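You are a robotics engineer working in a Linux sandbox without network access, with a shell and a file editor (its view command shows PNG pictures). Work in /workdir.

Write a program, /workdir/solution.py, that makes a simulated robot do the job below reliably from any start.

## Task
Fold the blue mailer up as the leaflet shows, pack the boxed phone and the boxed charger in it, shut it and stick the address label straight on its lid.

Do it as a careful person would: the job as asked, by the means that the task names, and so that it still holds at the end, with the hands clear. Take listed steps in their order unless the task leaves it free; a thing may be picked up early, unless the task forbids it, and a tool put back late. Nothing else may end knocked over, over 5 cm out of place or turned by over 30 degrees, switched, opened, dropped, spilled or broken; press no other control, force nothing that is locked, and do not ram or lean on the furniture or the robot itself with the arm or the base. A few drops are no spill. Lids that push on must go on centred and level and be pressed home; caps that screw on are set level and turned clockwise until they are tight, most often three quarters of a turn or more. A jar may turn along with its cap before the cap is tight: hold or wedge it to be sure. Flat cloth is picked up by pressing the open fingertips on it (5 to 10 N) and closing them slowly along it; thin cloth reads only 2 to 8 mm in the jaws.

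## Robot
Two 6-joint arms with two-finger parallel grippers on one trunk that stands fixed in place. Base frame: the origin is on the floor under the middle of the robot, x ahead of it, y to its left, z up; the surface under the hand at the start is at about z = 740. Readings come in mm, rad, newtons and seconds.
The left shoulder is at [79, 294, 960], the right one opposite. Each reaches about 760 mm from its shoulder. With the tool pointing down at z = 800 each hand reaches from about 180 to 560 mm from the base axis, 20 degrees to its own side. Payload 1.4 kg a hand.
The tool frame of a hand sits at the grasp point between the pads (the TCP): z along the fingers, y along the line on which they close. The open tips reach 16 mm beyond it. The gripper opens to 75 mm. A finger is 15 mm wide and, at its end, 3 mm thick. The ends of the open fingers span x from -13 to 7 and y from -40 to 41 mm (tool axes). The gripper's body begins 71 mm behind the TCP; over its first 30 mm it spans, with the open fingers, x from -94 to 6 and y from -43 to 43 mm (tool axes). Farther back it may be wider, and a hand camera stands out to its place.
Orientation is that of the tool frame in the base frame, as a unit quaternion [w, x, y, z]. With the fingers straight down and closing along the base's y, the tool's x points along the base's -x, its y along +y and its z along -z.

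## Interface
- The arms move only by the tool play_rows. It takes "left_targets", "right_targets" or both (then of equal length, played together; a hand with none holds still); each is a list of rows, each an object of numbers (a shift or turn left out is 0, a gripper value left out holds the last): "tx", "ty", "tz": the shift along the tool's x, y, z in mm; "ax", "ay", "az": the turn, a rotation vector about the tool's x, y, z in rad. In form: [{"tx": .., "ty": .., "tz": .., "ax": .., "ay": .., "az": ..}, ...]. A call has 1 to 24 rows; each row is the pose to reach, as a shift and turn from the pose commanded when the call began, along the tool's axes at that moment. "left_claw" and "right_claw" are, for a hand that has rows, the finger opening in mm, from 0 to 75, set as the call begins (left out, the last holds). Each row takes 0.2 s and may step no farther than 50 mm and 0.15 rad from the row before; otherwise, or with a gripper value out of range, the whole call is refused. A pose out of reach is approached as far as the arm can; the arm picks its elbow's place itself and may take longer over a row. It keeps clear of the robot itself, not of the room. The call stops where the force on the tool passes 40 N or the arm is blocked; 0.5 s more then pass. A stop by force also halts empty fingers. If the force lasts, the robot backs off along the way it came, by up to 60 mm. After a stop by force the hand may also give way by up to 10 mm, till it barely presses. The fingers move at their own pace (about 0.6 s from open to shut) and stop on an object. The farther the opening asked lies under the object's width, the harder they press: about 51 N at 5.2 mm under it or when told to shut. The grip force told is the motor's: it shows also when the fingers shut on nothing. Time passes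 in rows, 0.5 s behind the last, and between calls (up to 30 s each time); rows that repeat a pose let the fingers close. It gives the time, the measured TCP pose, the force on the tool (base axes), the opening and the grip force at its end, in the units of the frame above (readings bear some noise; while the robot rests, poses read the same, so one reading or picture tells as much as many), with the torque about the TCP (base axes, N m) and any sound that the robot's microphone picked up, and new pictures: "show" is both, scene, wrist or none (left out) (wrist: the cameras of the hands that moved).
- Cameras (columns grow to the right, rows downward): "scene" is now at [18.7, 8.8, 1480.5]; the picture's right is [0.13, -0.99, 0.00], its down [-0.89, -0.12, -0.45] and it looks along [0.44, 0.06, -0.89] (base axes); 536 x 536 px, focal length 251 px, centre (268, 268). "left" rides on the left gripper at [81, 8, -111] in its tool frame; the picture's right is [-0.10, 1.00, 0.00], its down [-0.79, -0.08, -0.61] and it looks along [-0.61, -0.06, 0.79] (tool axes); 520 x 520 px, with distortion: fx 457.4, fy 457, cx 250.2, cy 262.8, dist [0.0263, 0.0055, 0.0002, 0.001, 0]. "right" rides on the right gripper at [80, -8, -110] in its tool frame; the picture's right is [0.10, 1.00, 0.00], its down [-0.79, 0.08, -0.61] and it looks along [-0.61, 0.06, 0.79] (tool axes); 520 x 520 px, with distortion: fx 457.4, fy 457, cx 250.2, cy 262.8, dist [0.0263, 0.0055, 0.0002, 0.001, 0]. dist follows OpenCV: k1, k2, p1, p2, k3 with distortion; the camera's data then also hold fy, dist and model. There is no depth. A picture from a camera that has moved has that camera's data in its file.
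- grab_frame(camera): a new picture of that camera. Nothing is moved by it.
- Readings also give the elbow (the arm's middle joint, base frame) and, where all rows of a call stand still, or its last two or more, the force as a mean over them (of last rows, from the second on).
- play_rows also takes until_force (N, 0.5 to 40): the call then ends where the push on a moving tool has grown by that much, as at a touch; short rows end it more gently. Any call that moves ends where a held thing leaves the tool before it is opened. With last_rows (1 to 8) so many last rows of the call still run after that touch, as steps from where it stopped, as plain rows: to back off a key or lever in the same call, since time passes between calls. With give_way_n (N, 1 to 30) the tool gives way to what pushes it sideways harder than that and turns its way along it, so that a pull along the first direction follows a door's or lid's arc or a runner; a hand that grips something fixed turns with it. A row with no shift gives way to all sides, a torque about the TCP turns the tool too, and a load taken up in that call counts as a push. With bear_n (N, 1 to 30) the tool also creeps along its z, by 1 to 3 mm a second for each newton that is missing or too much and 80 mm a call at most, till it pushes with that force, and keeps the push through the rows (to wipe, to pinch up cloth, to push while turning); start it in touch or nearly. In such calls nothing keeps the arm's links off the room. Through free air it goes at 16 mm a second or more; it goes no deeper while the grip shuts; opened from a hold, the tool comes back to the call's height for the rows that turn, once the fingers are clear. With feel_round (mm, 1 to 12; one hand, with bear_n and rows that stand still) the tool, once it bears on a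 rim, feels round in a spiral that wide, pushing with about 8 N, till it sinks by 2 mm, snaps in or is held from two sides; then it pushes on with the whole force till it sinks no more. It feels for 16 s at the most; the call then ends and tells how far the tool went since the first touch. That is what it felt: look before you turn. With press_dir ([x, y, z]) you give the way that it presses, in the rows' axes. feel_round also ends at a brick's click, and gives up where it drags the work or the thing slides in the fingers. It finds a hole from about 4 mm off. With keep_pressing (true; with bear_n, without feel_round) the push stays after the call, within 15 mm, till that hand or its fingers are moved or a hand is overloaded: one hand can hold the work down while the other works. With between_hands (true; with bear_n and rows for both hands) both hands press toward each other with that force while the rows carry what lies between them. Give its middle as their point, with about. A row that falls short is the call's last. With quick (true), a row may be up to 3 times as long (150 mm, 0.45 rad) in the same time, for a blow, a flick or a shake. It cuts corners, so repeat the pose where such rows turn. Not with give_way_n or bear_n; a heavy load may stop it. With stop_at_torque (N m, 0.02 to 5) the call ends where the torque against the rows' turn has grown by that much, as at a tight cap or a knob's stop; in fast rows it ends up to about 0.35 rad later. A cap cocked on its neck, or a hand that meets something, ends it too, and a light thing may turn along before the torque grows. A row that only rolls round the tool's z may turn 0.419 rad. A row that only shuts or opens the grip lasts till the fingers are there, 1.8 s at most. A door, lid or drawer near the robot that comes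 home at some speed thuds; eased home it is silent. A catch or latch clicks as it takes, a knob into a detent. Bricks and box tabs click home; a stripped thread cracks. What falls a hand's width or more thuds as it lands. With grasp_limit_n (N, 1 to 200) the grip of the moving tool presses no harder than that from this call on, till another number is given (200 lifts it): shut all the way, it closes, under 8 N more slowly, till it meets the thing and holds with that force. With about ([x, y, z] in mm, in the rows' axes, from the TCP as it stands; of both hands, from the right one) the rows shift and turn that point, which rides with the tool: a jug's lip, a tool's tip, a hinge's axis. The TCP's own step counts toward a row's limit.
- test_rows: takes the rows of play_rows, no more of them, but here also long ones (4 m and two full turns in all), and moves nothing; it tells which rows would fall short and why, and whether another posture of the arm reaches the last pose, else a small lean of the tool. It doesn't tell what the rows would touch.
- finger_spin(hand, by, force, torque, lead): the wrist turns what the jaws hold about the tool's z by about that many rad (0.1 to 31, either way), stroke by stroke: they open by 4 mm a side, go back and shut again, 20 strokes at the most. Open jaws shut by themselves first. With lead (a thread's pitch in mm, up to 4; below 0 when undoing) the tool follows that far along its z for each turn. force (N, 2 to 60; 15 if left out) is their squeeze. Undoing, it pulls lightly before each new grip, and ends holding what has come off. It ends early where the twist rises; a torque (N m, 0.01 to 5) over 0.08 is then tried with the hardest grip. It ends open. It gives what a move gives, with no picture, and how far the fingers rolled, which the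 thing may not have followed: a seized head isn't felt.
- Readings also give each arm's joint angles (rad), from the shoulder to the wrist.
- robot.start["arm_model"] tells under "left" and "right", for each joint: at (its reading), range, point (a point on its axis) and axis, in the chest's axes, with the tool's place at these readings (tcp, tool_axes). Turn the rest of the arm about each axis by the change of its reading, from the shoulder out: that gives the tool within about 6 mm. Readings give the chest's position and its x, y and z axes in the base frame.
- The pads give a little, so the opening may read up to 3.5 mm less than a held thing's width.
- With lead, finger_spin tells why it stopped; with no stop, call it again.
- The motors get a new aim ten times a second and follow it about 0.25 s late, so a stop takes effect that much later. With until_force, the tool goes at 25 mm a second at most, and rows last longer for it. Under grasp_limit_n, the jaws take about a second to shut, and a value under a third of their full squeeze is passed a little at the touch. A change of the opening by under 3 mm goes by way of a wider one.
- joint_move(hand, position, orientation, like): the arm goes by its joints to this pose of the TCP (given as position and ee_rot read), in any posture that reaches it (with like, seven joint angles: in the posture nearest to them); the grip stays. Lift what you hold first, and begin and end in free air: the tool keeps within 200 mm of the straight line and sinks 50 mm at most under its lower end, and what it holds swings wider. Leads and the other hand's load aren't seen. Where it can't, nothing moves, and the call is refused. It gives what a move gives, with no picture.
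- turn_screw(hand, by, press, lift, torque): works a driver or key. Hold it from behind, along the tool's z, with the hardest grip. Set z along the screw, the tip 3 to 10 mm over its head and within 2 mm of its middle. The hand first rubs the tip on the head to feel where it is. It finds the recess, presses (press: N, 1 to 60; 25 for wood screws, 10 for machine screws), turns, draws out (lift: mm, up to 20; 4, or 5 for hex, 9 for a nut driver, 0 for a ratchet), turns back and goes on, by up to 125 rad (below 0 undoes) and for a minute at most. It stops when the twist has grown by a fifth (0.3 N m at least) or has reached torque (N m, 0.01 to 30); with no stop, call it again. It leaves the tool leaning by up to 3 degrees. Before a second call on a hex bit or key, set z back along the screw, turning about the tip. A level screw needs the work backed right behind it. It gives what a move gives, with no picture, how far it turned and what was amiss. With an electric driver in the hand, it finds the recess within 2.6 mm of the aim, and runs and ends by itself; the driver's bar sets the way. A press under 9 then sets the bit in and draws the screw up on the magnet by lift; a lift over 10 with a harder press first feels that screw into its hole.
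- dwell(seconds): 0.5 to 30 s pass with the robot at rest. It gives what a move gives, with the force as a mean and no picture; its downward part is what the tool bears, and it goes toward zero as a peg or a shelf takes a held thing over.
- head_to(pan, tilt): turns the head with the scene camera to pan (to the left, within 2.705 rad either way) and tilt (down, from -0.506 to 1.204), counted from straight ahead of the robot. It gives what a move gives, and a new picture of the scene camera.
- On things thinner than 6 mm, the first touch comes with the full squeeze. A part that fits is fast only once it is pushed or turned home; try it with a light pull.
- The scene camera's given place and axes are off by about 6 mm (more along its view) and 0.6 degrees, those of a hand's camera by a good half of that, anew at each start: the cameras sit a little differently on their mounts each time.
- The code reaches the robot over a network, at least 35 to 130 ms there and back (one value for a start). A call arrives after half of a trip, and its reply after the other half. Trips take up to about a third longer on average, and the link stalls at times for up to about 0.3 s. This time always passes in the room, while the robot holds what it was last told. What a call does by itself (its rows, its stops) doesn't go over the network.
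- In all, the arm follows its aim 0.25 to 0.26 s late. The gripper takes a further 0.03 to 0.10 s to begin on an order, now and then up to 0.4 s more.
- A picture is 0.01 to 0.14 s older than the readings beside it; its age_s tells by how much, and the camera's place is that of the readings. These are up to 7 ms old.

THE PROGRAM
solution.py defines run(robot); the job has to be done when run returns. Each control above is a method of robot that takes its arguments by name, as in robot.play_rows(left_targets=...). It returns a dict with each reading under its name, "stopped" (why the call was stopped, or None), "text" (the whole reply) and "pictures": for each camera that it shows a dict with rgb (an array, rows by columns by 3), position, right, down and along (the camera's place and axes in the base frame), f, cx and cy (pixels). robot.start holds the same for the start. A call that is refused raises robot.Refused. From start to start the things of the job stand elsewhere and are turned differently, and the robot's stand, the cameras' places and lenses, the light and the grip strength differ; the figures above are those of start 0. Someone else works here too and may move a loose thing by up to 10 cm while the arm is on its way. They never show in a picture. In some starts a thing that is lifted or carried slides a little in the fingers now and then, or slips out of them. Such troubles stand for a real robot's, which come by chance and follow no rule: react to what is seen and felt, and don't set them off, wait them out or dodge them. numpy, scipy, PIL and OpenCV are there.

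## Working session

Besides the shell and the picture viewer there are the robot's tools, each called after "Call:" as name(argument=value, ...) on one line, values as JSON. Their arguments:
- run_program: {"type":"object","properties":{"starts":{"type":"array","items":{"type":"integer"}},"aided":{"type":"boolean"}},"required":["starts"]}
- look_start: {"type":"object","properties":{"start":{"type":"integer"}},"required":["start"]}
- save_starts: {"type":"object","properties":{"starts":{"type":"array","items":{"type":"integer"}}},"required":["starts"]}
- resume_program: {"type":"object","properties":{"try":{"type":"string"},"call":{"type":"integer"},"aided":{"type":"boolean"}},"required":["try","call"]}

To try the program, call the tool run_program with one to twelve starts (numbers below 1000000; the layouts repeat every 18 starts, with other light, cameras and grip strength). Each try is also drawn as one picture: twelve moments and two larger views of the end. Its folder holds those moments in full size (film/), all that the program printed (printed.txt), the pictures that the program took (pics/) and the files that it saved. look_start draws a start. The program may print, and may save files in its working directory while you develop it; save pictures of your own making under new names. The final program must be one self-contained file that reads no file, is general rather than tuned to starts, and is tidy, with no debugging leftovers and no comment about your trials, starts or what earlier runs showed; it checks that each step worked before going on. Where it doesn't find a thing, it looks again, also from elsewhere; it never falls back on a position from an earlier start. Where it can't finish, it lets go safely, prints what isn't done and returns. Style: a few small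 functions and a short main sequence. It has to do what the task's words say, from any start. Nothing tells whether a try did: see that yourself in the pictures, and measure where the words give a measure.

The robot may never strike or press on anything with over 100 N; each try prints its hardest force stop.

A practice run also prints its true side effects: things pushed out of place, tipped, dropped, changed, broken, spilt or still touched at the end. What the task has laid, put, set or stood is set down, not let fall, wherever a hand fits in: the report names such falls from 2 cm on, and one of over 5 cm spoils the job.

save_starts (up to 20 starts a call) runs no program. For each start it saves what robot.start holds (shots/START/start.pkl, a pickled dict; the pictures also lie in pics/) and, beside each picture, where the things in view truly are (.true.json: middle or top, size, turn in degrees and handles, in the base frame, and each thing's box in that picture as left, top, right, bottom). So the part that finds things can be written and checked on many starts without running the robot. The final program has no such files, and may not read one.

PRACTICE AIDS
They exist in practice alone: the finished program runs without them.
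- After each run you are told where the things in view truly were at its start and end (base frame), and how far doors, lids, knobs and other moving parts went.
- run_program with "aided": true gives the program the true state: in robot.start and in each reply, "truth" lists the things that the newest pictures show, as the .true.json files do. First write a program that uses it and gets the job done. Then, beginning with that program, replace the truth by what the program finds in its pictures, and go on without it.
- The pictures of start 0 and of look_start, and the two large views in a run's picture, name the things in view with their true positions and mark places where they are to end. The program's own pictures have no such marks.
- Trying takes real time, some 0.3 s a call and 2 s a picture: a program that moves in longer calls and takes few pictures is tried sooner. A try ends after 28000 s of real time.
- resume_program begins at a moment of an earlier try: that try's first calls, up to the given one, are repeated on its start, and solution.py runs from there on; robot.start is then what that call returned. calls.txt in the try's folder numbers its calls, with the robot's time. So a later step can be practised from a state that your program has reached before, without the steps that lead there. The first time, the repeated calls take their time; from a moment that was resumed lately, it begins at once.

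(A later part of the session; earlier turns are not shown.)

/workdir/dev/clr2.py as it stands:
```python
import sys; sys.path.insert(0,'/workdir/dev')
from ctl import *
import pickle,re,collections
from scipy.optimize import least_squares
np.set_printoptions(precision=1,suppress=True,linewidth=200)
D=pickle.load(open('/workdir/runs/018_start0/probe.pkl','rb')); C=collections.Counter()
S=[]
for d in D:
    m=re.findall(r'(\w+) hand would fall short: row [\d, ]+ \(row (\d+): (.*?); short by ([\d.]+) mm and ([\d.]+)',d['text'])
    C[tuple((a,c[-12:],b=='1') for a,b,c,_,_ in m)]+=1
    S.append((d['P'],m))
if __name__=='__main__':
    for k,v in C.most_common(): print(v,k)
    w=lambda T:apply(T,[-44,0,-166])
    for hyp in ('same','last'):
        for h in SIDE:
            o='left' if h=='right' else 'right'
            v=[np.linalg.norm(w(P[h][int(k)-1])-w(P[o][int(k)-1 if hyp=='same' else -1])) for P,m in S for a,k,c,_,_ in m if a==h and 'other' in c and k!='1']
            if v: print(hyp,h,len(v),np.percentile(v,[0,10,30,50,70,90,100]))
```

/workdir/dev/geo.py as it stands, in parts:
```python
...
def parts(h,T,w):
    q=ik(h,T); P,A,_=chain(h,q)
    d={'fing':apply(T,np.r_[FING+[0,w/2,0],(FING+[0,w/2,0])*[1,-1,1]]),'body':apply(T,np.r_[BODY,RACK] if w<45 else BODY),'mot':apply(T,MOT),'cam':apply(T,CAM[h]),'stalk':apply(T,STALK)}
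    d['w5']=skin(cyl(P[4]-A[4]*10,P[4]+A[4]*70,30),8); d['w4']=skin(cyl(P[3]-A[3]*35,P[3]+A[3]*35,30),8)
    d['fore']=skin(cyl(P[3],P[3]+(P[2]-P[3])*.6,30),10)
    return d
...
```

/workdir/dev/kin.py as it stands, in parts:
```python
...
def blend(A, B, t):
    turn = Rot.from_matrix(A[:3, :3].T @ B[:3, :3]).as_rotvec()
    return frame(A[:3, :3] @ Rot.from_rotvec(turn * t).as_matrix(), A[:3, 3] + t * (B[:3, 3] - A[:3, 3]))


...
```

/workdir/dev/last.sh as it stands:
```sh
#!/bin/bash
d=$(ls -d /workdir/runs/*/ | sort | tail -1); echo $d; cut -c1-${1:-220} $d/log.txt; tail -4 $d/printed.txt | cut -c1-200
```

```bash
cd /workdir && dev/last.sh
```

```text
/workdir/runs/019_start0/
  4 hold       r [-46.   11.8   2.4] e[-6.  -2.2 -0.6] f[  6.6   2.  -20.5] w0 | M[376, 36, 741] 4 t0  
  7 down       l [210.4 105.5   3.2] e[-1.9  1.5  2.2] f[ 0.9 -0.6 -3.4] w0 | M[376, 36, 741] 4 t0  
  8 in         l [208.3 103.5   2.2] e[ 2.6  1.9 -1. ] f[-2.1 -0.7 -1.7] w0 | M[376, 36, 741] 4 t0  
  9 in         l [205.8 103.1   1.7] e[ 0.1  1.4 -1.6] f[-4.9 -1.5 -2.4] w0 | M[376, 36, 741] 4 t0  
 10 lift10     l [199.2 100.7  37.7] e[-1.  -2.4 -3.5] f[-6.3 -1.   1.9] w0 | M[376, 36, 741] 4 t0 B=9 Lid=7 lw=6 
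 11 lift20     l [135.5  95.1  54.5] e[-51.4  -8.  -18.8] f[-0.3  0.2  1.2] w0 | M[376, 36, 741] 4 t0 Lid=1 
 12 lift27     l [124.   97.4  65.1] e[-53.1  -5.7 -24.2] f[-0.1  0.4  2.4] w0 | M[376, 36, 741] 4 t0 Lid=1 
 13 drop       l [217.8 107.   41.8] e[-1.2 -0.8  0.1] f[-0.2  0.5  0.6] w0 | M[376, 36, 741] 4 t0 Lid=1 
 14 down       l [213.5 108.1   3.1] e[-1.7  1.7 -0.5] f[ 0.1 -0.3  0.2] w0 | M[376, 36, 741] 4 t0 Lid=1 
 15 in         l [207.8 105.    2.3] e[ 2.   1.9 -1.4] f[-2.8 -1.3 -1.2] w0 | M[377, 36, 741] 4 t0 Lid=1 
 16 lift20     l [161.8 103.7  50.1] e[-31.8   0.6 -11.8] f[-0.3 -0.6 -0.8] w0 | M[377, 36, 741] 4 t0 F=1 lw=1 
 17 lift35     l [144.7 100.8  87.9] e[-25.1  -1.   -6.8] f[-0.2 -0.4 -0.1] w0 | M[377, 37, 741] 4 t0 F=1 lw=1 
 18 lift50     l [117.3 102.3 109.9] e[-21.6   1.8  -9.5] f[-0.1 -0.2  0.5] w0 | M[377, 37, 741] 4 t0 F=1 lw=1 
 19 lift65     l [ 89.1  99.  132.8] e[-14.5  -0.8  -3.6] f[ 0.2 -0.2 -0.3] w0 | M[377, 37, 741] 4 t0 F=1 lw=1 
 20 lift80     l [ 53.5  98.8 144.1] e[-12.1  -0.3   0.7] f[ 0.1  0.  -0.1] w0 | M[377, 37, 741] 4 t0 F=1 lw=1 rw=1 
 21 lift95     l [ 16.8  99.2 138.5] e[-10.9   0.8  -1.5] f[-0.1  0.  -0.7] w0 | M[377, 37, 741] 4 t0 F=1 lw=1 rw=1 
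 22 lift110    l [-19.7 100.2 125.7] e[-12.3   1.8  -3.4] f[-0.2  0.7 -0.2] w0 | M[377, 37, 741] 4 t0 F=1 lw=1 rw=1 
 23 lift120    l [-40.9 100.2 115.7] e[-12.2   1.8  -1.3] f[0.3 0.4 0.1] w0 | M[377, 37, 741] 4 t0 F=1 lw=1 rw=1 
KEEP b120 23
 24 leave      r [ -90.2 -201.8   41.8] e[-0.2 -1.8  1.8] f[ 1.2  0.8 -3.1] w0 | M[377, 35, 742] 5 t0 F=1 lw=1 rw=1 
 25 lift135    l [-54.4 102.   93.7] e[-2.3  3.5 -3.1] f[ 0.  -0.4 -1.2] w0 | M[377, 35, 742] 5 t0 F=1 
 26 lift150    l [-77.1 102.5  60.1] e[-3.8  4.  -6.6] f[-0.1  0.3 -0.5] w0 | M[377, 35, 742] 5 t0 F=1 
 27 lift165    l [-90.2 102.3  26.9] e[-4.3  3.9 -5.2] f[ 0.1  0.2 -0.3] w0 | M[377, 35, 742] 5 t0 F=1 
   ! 28 ["left hand out of reach, approached as far as the arm can: row 2 (row 2: the arm would meet the robot's body; short by 4.0 mm and 0.0 rad)"]
 28 press      l [-97.  118.9   4.4] e[-10.9  20.4  -5.6] f[ -0.1  -4.4 -15.9] w0 | M[376, 35, 742] 5 t0 rfe=1 
 29 off        l [-86.5 180.  114.7] e[-0.4  1.6  4.7] f[ 0.3 -1.5 -2.4] w0 | M[376, 35, 742] 5 t0 rfe=1 
KEEP back 29
```

```bash
cd /workdir/dev && cat > t.py <<'EOF'
from clr2 import *
import geo,cv2
im=np.zeros((900,1400,3),np.uint8); rows=[]
for P,m in S:
    if len(m)!=1 or 'body' not in m[0][2] or m[0][1]=='1': continue
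    a,k=m[0][0],int(m[0][1])-1; T=blend(P[a][k],P[a][k-1],.6); d=geo.parts(a,T,75); s=SIDE[a]
    rows.append((s,T,{n:p*[1,s,1] for n,p in d.items()}))
for n in ('fing','body','mot','cam','w5','w4'):
    print(n,'min x',np.percentile([d[n][:,0].min() for _,_,d in rows],[0,10,30,50,70,90,100]),'r',np.percentile([np.hypot(*d[n][:,:2].T).min() for _,_,d in rows],[0,10,30,50,70,90,100]))
print('all x',np.percentile([min(p[:,0].min() for p in d.values()) for _,_,d in rows],[0,10,30,50,70,90,100]))
for s,T,d in rows:
    for n,c in (('body',(0,0,255)),('cam',(0,255,0)),('mot',(255,100,0)),('fing',(255,255,255))):
        p=d[n][d[n][:,0].argmin()]
        if p[0]<=min(q[:,0].min() for q in d.values())+1e-6:
            cv2.circle(im,(int(350-p[1]*1.2),int(800-p[0]*2.5)),3,c,-1); cv2.circle(im,(int(800+p[0]*2),int(850-(p[2]-700)*2)),3,c,-1)
for v in range(0,301,50): cv2.line(im,(0,int(800-v*2.5)),(700,int(800-v*2.5)),(60,60,60)); cv2.line(im,(800+v*2,0),(800+v*2,900),(60,60,60))
cv2.line(im,(350,0),(350,900),(60,60,60))
for z in range(700,1101,100): cv2.line(im,(750,850-(z-700)*2),(1400,850-(z-700)*2),(60,60,60))
cv2.imwrite('../v/a.png',im[::,::])
EOF
python t.py
```

```text
fing min x [ 97.  137.4 155.2 160.4 163.4 203.6 266.3] r [ 97.8 142.3 158.8 165.2 171.5 206.3 281.4]
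body min x [100.  141.4 161.5 168.6 175.6 209.4 251.3] r [100.4 144.9 166.  175.9 184.1 224.1 265.2]
mot min x [ 71.  138.1 171.3 192.7 206.  224.8 258.8] r [ 74.8 147.4 179.7 198.7 212.1 240.1 274.6]
cam min x [  0.6  65.1  94.1 145.3 181.7 261.4 331.2] r [ 12.7  80.2 118.2 157.1 220.  288.8 346.5]
w5 min x [ 72.1 129.3 156.1 176.8 196.6 230.2 285. ] r [ 77.1 143.5 168.4 190.2 213.2 248.9 291.5]
w4 min x [ 69.5 118.7 149.4 168.6 184.6 213.9 282.7] r [ 72.6 133.9 165.5 184.8 203.9 235.1 292.8]
all x [  0.6  62.8  86.8 112.  132.7 152.7 164.1]
```

View /workdir/v/a.png

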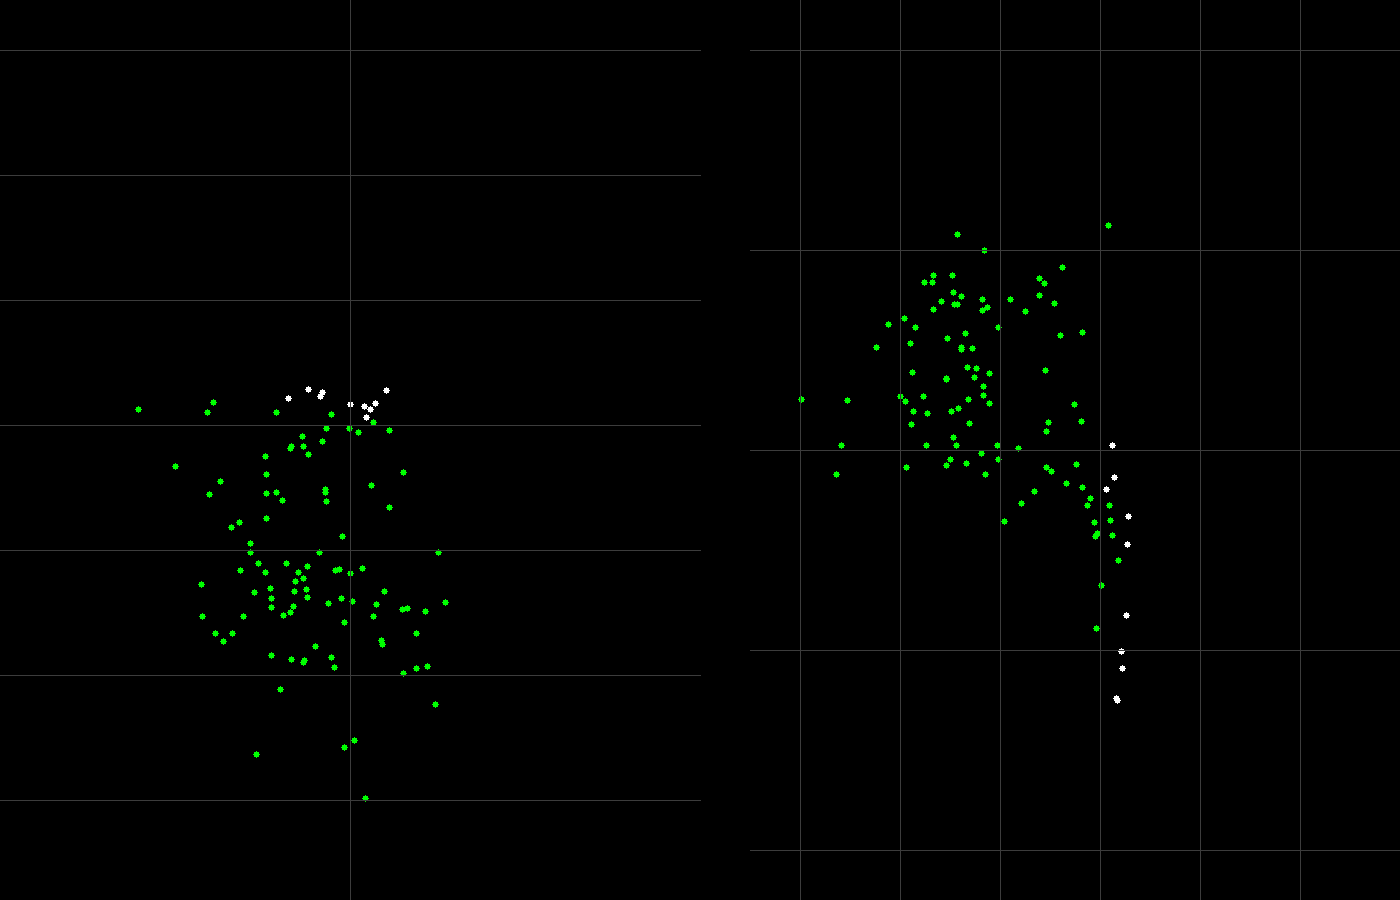

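```bash
cd /workdir && ls -la . dev runs | head -120
```

```text
.:
total 40
drwxr-xr-x  8 agent agent 4096 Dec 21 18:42 .
drwxr-xr-x 22 root  root  4096 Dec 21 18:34 ..
drwxr-xr-x  3 agent agent 4096 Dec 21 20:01 dev
drwxr-xr-x  2 agent agent 4096 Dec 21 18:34 pics
drwxr-xr-x 21 agent agent 4096 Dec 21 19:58 runs
drwxr-xr-x 20 agent agent 4096 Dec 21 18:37 shots
-rw-r--r--  1 agent agent 1820 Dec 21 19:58 solution.py
drwxr-xr-x  3 agent agent 4096 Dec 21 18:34 start0
drwxr-xr-x  2 agent agent 4096 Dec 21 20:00 v

dev:
total 1124
drwxr-xr-x 3 agent agent    4096 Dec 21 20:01 .
drwxr-xr-x 8 agent agent    4096 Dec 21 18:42 ..
drwxr-xr-x 2 agent agent    4096 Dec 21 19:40 __pycache__
-rw-r--r-- 1 agent agent    2049 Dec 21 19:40 box.py
-rw-r--r-- 1 agent agent    1775 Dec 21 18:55 cal.pkl
-rw-r--r-- 1 agent agent    1492 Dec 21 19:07 clr.py
-rw-r--r-- 1 agent agent     951 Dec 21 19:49 clr2.py
-rw-r--r-- 1 agent agent    6473 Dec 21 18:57 ctl.py
-rw-r--r-- 1 agent agent    2524 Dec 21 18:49 errm.py
-rw-r--r-- 1 agent agent    5702 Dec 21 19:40 exp.py
-rw-r--r-- 1 agent agent    1549 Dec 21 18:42 fitfk.py
-rw-r--r-- 1 agent agent 1049893 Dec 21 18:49 fits.pkl
-rw-r--r-- 1 agent agent    2788 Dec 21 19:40 geo.py
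-rw-r--r-- 1 agent agent    3273 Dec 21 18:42 kin.py
-rwxr-xr-x 1 agent agent     134 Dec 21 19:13 last.sh
-rw-r--r-- 1 agent agent    1468 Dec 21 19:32 lay.py
-rw-r--r-- 1 agent agent    1597 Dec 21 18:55 mkcal.py
-rw-r--r-- 1 agent agent     998 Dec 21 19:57 plan.py
-rw-r--r-- 1 agent agent    1444 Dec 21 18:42 raw.py
-rw-r--r-- 1 agent agent    1320 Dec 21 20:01 t.py
-rw-r--r-- 1 agent agent    4999 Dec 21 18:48 tmpl.py
-rw-r--r-- 1 agent agent     816 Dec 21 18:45 vis0.py

runs:
total 84
drwxr-xr-x 21 agent agent 4096 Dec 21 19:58 .
drwxr-xr-x  8 agent agent 4096 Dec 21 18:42 ..
drwxr-xr-x  4 agent agent 4096 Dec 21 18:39 002_start0
drwxr-xr-x  4 agent agent 4096 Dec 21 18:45 003_start0
drwxr-xr-x  4 agent agent 4096 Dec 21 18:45 003_start3
drwxr-xr-x  4 agent agent 4096 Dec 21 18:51 004_start0
drwxr-xr-x  4 agent agent 4096 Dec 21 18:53 005_start0
drwxr-xr-x  4 agent agent 4096 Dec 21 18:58 006_start0
drwxr-xr-x  4 agent agent 4096 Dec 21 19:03 007_start0
drwxr-xr-x  4 agent agent 4096 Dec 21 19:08 008_start0
drwxr-xr-x  4 agent agent 4096 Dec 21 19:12 009_start0
drwxr-xr-x  4 agent agent 4096 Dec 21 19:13 010_start0
drwxr-xr-x  4 agent agent 4096 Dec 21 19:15 011_start0
drwxr-xr-x  4 agent agent 4096 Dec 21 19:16 012_start0
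drwxr-xr-x  4 agent agent 4096 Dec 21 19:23 013_start0
drwxr-xr-x  4 agent agent 4096 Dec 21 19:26 014_start0
drwxr-xr-x  4 agent agent 4096 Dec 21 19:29 015_start0
drwxr-xr-x  4 agent agent 4096 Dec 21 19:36 016_start0
drwxr-xr-x  4 agent agent 4096 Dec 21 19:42 017_start0
drwxr-xr-x  4 agent agent 4096 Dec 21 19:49 018_start0
drwxr-xr-x  4 agent agent 4096 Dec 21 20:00 019_start0
```

```bash
cd /workdir && cat dev/kin.py dev/ctl.py dev/box.py
```

```text
import numpy as np
from scipy.spatial.transform import Rotation as Rot

SIDE = {'left': 1, 'right': -1}
Q_MIN = np.array([-2.583, -1.535, 0.035, -1.535, 0.035, -2.059])
Q_MAX = np.array([3.019, 2.059, 3.054, 1.535, 3.106, 2.059])
FLANGE = np.array([[0., 0, 1], [0, 1, 0], [-1, 0, 0]])
DOWN = np.diag([-1., 1, -1])


def rx(a):
    c, s = np.cos(a), np.sin(a)
    return np.array([[1, 0, 0], [0, c, -s], [0, s, c]])


def ry(a):
    c, s = np.cos(a), np.sin(a)
    return np.array([[c, 0, s], [0, 1, 0], [-s, 0, c]])


def rz(a):
    c, s = np.cos(a), np.sin(a)
    return np.array([[c, -s, 0], [s, c, 0], [0, 0, 1]])


def frame(R=np.eye(3), p=(0, 0, 0)):
    T = np.eye(4)
    T[:3, :3], T[:3, 3] = R, p
    return T


def inv(T):
    return frame(T[:3, :3].T, -T[:3, :3].T @ T[:3, 3])


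def apply(T, p):
    return np.asarray(p, float) @ T[:3, :3].T + T[:3, 3]


def twist(v):
    return frame(Rot.from_rotvec(v[3:]).as_matrix(), v[:3])


def untwist(T):
    return np.r_[T[:3, 3], Rot.from_matrix(T[:3, :3]).as_rotvec()]


def chain(hand, q):
    """Joint points, joint axes and the tool frame at joint angles q."""
    s = SIDE[hand]
    p0 = np.array([60., 300 * s, 960])
    R0 = rz(-s * q[0])
    p1 = p0 + R0 @ [20, 0, 0]
    p2 = p1 + R0 @ ry(q[1]) @ [0, 0, 264]
    p3 = p2 + R0 @ ry(q[1] + q[2] - np.pi / 2) @ [245, 0, 60]
    R3 = R0 @ ry(q[1] + q[2] + q[3] - np.pi / 2)
    p4 = p3 + R3 @ [74, 0, 0]
    R4 = R3 @ rz(s * (q[4] - np.pi / 2))
    R5 = R4 @ rx(-s * q[5])
    axes = np.array([[0, 0, -s], R0[:, 1], R0[:, 1], R0[:, 1], s * R3[:, 2], -s * R4[:, 0]])
    return np.array([p0, p1, p2, p3, p4, p4]), axes, frame(R5 @ FLANGE, p4 + R5 @ [166.3, 0, -44])


def fk(hand, q):
    return chain(hand, q)[2]


def jacobian(hand, q):
    points, axes, T = chain(hand, q)
    return np.vstack([np.cross(axes, T[:3, 3] - points).T, axes.T])


def ik(hand, T):
    """Joint angles for a tool frame, or None where the arm is too short."""
    s = SIDE[hand]
    w = apply(T, [-44, 0, -166.3]) - [60, 300 * s, 960]
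    turn = np.arctan2(w[1], w[0])
    M = rz(-turn) @ T[:3, :3] @ FLANGE.T
    yaw, pitch = np.arcsin(M[1, 0]), np.arctan2(-M[2, 0], M[0, 0])
    if pitch < -np.pi / 2:
        pitch += 2 * np.pi
    N = rz(-yaw) @ ry(-pitch) @ M
    u, v = np.hypot(w[0], w[1]) - 20 - 74 * np.cos(pitch), w[2] + 74 * np.sin(pitch)
    fore, d = np.hypot(245, 60), np.hypot(u, v)
    c = (d * d - 264 ** 2 - fore ** 2) / (2 * 264 * fore)
    if abs(c) > 1:
        return None
    bend = np.arccos(c)
    q1 = np.arctan2(u, v) - np.arctan2(fore * np.sin(bend), 264 + fore * c)
    q2 = bend + np.arctan2(60, 245)
    return np.array([-s * turn, q1, q2, pitch + np.pi / 2 - q1 - q2, np.pi / 2 + s * yaw, -s * np.arctan2(N[2, 1], N[1, 1])])


def margin(hand, T):
    """How far (rad) the nearest joint is from its limit at this tool frame; below 0 if out of reach."""
    q = ik(hand, T)
    return -1. if q is None else min((q - Q_MIN).min(), (Q_MAX - q).min(), q[2] - 0.4)


def blend(A, B, t):
    turn = Rot.from_matrix(A[:3, :3].T @ B[:3, :3]).as_rotvec()
    return frame(A[:3, :3] @ Rot.from_rotvec(turn * t).as_matrix(), A[:3, 3] + t * (B[:3, 3] - A[:3, 3]))


def gap(A, B):
    d = untwist(inv(A) @ B)
    return np.linalg.norm(d[:3]), np.linalg.norm(d[3:])
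from kin import *

STIFF = np.array([80, 80, 80, 10, 10, 10]) * 1e3       # N mm / rad
DRAG = np.array([6, 16, 11, 7, 3, 8]) * 1e-3           # joint friction as a lag, rad
HOME_Q = np.array([.4, .6, 1.5, 1., 1.57, 0])
# joint zeros, flex under gravity, gain errors, backlash, arm mount, camera mount
ARM_SPREAD = np.r_[.015, .02, .02, .03, .03, .05, 0, 2e-3, 4e-3, .015, .01, .01, np.full(6, .01), np.full(6, 2e-3),
                   1, 1, 1, .01, .015, .005, 4, 4, 4, .005, .005, .005]


def sag(hand, q):
    """Torque (N m) of the arm's own weight about each joint."""
    points, axes, T = chain(hand, q)
    spots = [(points[1] + points[2]) / 2, (points[2] + points[3]) / 2, (points[3] + points[4]) / 2, apply(T, [-35, 0, -115])]
    out = np.zeros(6)
    for spot, mass, n in zip(spots, (1.4, 1., .5, .9), (2, 3, 4, 6)):
        arm = spot - points[:n]
        out[:n] += mass * 9.81e-3 * (axes[:n, 1] * arm[:, 0] - axes[:n, 0] * arm[:, 1])
    return out


def true_tool(hand, q, way, e):
    """Where the tool is at motor angles q, by the error model e."""
    base = frame(p=[60, 300 * SIDE[hand], 960])
    bent = q + e[:6] + e[6:12] * sag(hand, q) + e[12:18] * (q - HOME_Q) + e[18:24] * way
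    return base @ twist(e[24:30]) @ inv(base) @ fk(hand, bent)


def read_tool(reply, hand):
    return frame(Rot.from_quat(np.array(reply[hand + '_ee_rot'])[[1, 2, 3, 0]]).as_matrix(), reply[hand + '_position'])


class Arm:
    def __init__(self, hand, reply):
        self.hand = hand
        self.err = np.zeros(len(ARM_SPREAD))
        self.aim = read_tool(reply, hand)
        self.way = np.zeros(6)
        self.load = np.zeros(6)
        self.read(reply)
        self.goal_q = self.q
        self.goal = self.pose

    def read(self, reply):
        self.q = ik(self.hand, read_tool(reply, self.hand))
        self.width = reply[self.hand + '_width']

    @property
    def pose(self):
        return true_tool(self.hand, self.q, self.way, self.err)

    @property
    def lag(self):
        return ik(self.hand, self.aim) - self.q

    def motors(self, T):
        q = ik(self.hand, T)
        for _ in range(3):
            q = q + ik(self.hand, T) - ik(self.hand, true_tool(self.hand, q, self.way, self.err))
        return q

    def push(self):
        """Force (N) that the fingertips exert, from how far the joints lag."""
        J = jacobian(self.hand, self.q)
        arm = self.pose[:3, :3] @ [0, 0, 16]
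        J = J[:3] + np.cross(J[3:].T, arm).T
        w = 1 / (STIFF * DRAG)
        return np.linalg.lstsq(J.T * w[:, None], STIFF * (self.lag - .7 * DRAG * self.way) * w, rcond=None)[0]

    def command(self, T, force):
        q = self.motors(T)
        self.way = np.clip(self.way + (q - self.goal_q) / 1.5e-3, -1, 1)
        J = jacobian(self.hand, q)
        torque = J.T @ np.r_[force, np.cross(T[:3, :3] @ [0, 0, 16], force)]
        self.goal, self.goal_q = T, q
        return fk(self.hand, np.clip(q + DRAG * self.way + torque / STIFF + self.load, Q_MIN + .02, Q_MAX - .02))

    def mend(self, force):
        """The aim that takes out what the joints still miss of their goal."""
        miss = self.goal_q - self.q
        back = (miss * self.way < 0) & (np.abs(miss) > 2e-3)
        step = miss * np.where((miss * self.way > 0) | back, 1, 0) + np.where(back, -1.6 * DRAG * self.way, 0)
        self.way = np.where(back, -self.way, self.way)
        return fk(self.hand, ik(self.hand, self.aim) + step)


def lean(yaw, to=0., tilt=0.):
    """Fingers down with the camera looking toward yaw, then tilted to point toward `to` (degrees)."""
    yaw, to, tilt = np.radians([yaw, to, tilt])
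    return rz(to) @ ry(-tilt) @ rz(yaw - to) @ DOWN


def at(point, R, finger=0.):
    """The tool frame that puts the fingertips, or the tip `finger` mm along y, on a point."""
    return frame(R, np.asarray(point, float) - R @ [0, finger, 16])


class Rig:
    def __init__(self, robot):
        self.robot = robot
        self.reply = robot.start
        self.arms = {hand: Arm(hand, robot.start) for hand in SIDE}

    def play(self, aims, **options):
        rows = {hand + '_targets': [dict(zip(('tx', 'ty', 'tz', 'ax', 'ay', 'az'), map(float, untwist(inv(self.arms[hand].aim) @ T))))
                                    for T in path] for hand, path in aims.items()}
        self.reply = self.robot.play_rows(**rows, **options)
        for hand, path in aims.items():
            self.arms[hand].aim = path[-1]
        for arm in self.arms.values():
            arm.read(self.reply)

    def move(self, paths, step=25., force=None, claw=None, settle=0, hold=0, show='none'):
        """Take the hands through their lists of true tool frames, side by side."""
        paths = {hand: [self.arms[hand].goal] + (path if isinstance(path, list) else [path]) for hand, path in paths.items()}
        force = force or {}
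        aims = {hand: [] for hand in paths}
        for k in range(max(map(len, paths.values())) - 1):
            legs = {hand: (path[min(k, len(path) - 1)], path[min(k + 1, len(path) - 1)]) for hand, path in paths.items()}
            n = int(np.ceil(max(1, *(max(d / step, a / min(.11, step / 100)) for d, a in (gap(*leg) for leg in legs.values())))))
            for hand, leg in legs.items():
                for i in range(n):
                    aim = self.arms[hand].command(blend(*leg, (i + 1) / n), force.get(hand, np.zeros(3)))
                    aims[hand].append(aim)
        dense = {hand: [] for hand in aims}
        last = {hand: self.arms[hand].aim for hand in aims}
        for k in range(len(next(iter(aims.values())))):
            n = int(np.ceil(max(1, *(max(d / 45, a / .14) for d, a in (gap(last[hand], aims[hand][k]) for hand in aims)))))
            for hand in aims:
                dense[hand] += [blend(last[hand], aims[hand][k], (i + 1) / n) for i in range(n)]
                last[hand] = aims[hand][k]
        for hand in dense:
            dense[hand] += [last[hand]] * hold
        count = len(next(iter(dense.values())))
        claws = {hand + '_claw': float(width) for hand, width in (claw or {}).items()}
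        for k in range(0, count, 24):
            self.play({hand: path[k:k + 24] for hand, path in dense.items()}, show=show if k + 24 >= count and not settle else 'none', **claws)
            claws = {}
        for k in range(settle):
            self.play({hand: [self.arms[hand].mend(force.get(hand, np.zeros(3)))] for hand in paths}, show=show if k == settle - 1 else 'none')
from kin import *

UP = np.array([0, 0, 1.])
# panel: parent, a point on its crease, the way it runs from there, its outline on the flat blank
PANELS = {'base': (None, (0, 0), (1, 0), [(-51.6, -93.2), (51.6, -93.2), (51.6, 93.2), (-51.6, 93.2)]),
          'front': ('base', (-51.6, 0), (-1, 0), [(-51.6, -90), (-51.6, 90), (-114.6, 90), (-114.6, -90)]),
          'back': ('base', (51.6, 0), (1, 0), [(51.6, -90), (114.2, -90), (114.2, 90), (51.6, 90)]),
          'lid': ('back', (114.2, 0), (1, 0), [(114.2, -82.5), (215, -82.5), (215, 82.5), (114.2, 82.5)]),
          'tuck': ('lid', (215, 0), (1, 0), [(215, -77.3), (251, -77.3), (261, -74.3), (268, -67.3), (271, -57),
                                             (271, 57), (268, 67.3), (261, 74.3), (251, 77.3), (215, 77.3)])}
for s in (1, -1):
    for name, parent, y, outline in (
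            ('front ear', 'front', 90, [(-112.8, 90), (-55, 90), (-54.5, 132), (-58, 137), (-98, 137), (-111.5, 112)]),
            ('back ear', 'back', 90, [(55, 90), (112.8, 90), (111.5, 112), (98, 137), (58, 137), (54.5, 132)]),
            ('wing', 'lid', 82.5, [(116, 82.5), (207.2, 82.5), (188.3, 136), (158, 136), (139.5, 124), (127.3, 110.5), (120.3, 97)]),
            ('outer', 'base', 93.2, [(-51.6, 93.2), (51.6, 93.2), (53, 156.3), (-53, 156.3)]),
            ('top', ('outer', s), 156.3, [(-48.4, 156.3), (48.4, 156.3), (48.2, 163), (-48.2, 163)]),
            ('inner', ('top', s), 163, [(-48.2, 163), (48.2, 163), (46, 223.3), (-46, 223.3)])):
        PANELS[name, s] = (parent, (0, y * s), (0, s), [(a, b * s) for a, b in outline][::s])


def folded(angles):
    """The frame that carries each panel's points from the flat blank to where they are at these angles (degrees)."""
    frames = {None: np.eye(4)}
    for name, (parent, point, out, _) in PANELS.items():
        R = Rot.from_rotvec(np.cross([*out, 0], UP) * np.radians(angles.get(name, 0))).as_matrix()
        pivot = np.array([*point, 1.5])
        frames[name] = frames[parent] @ frame(R, pivot - R @ pivot)
    return frames
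```

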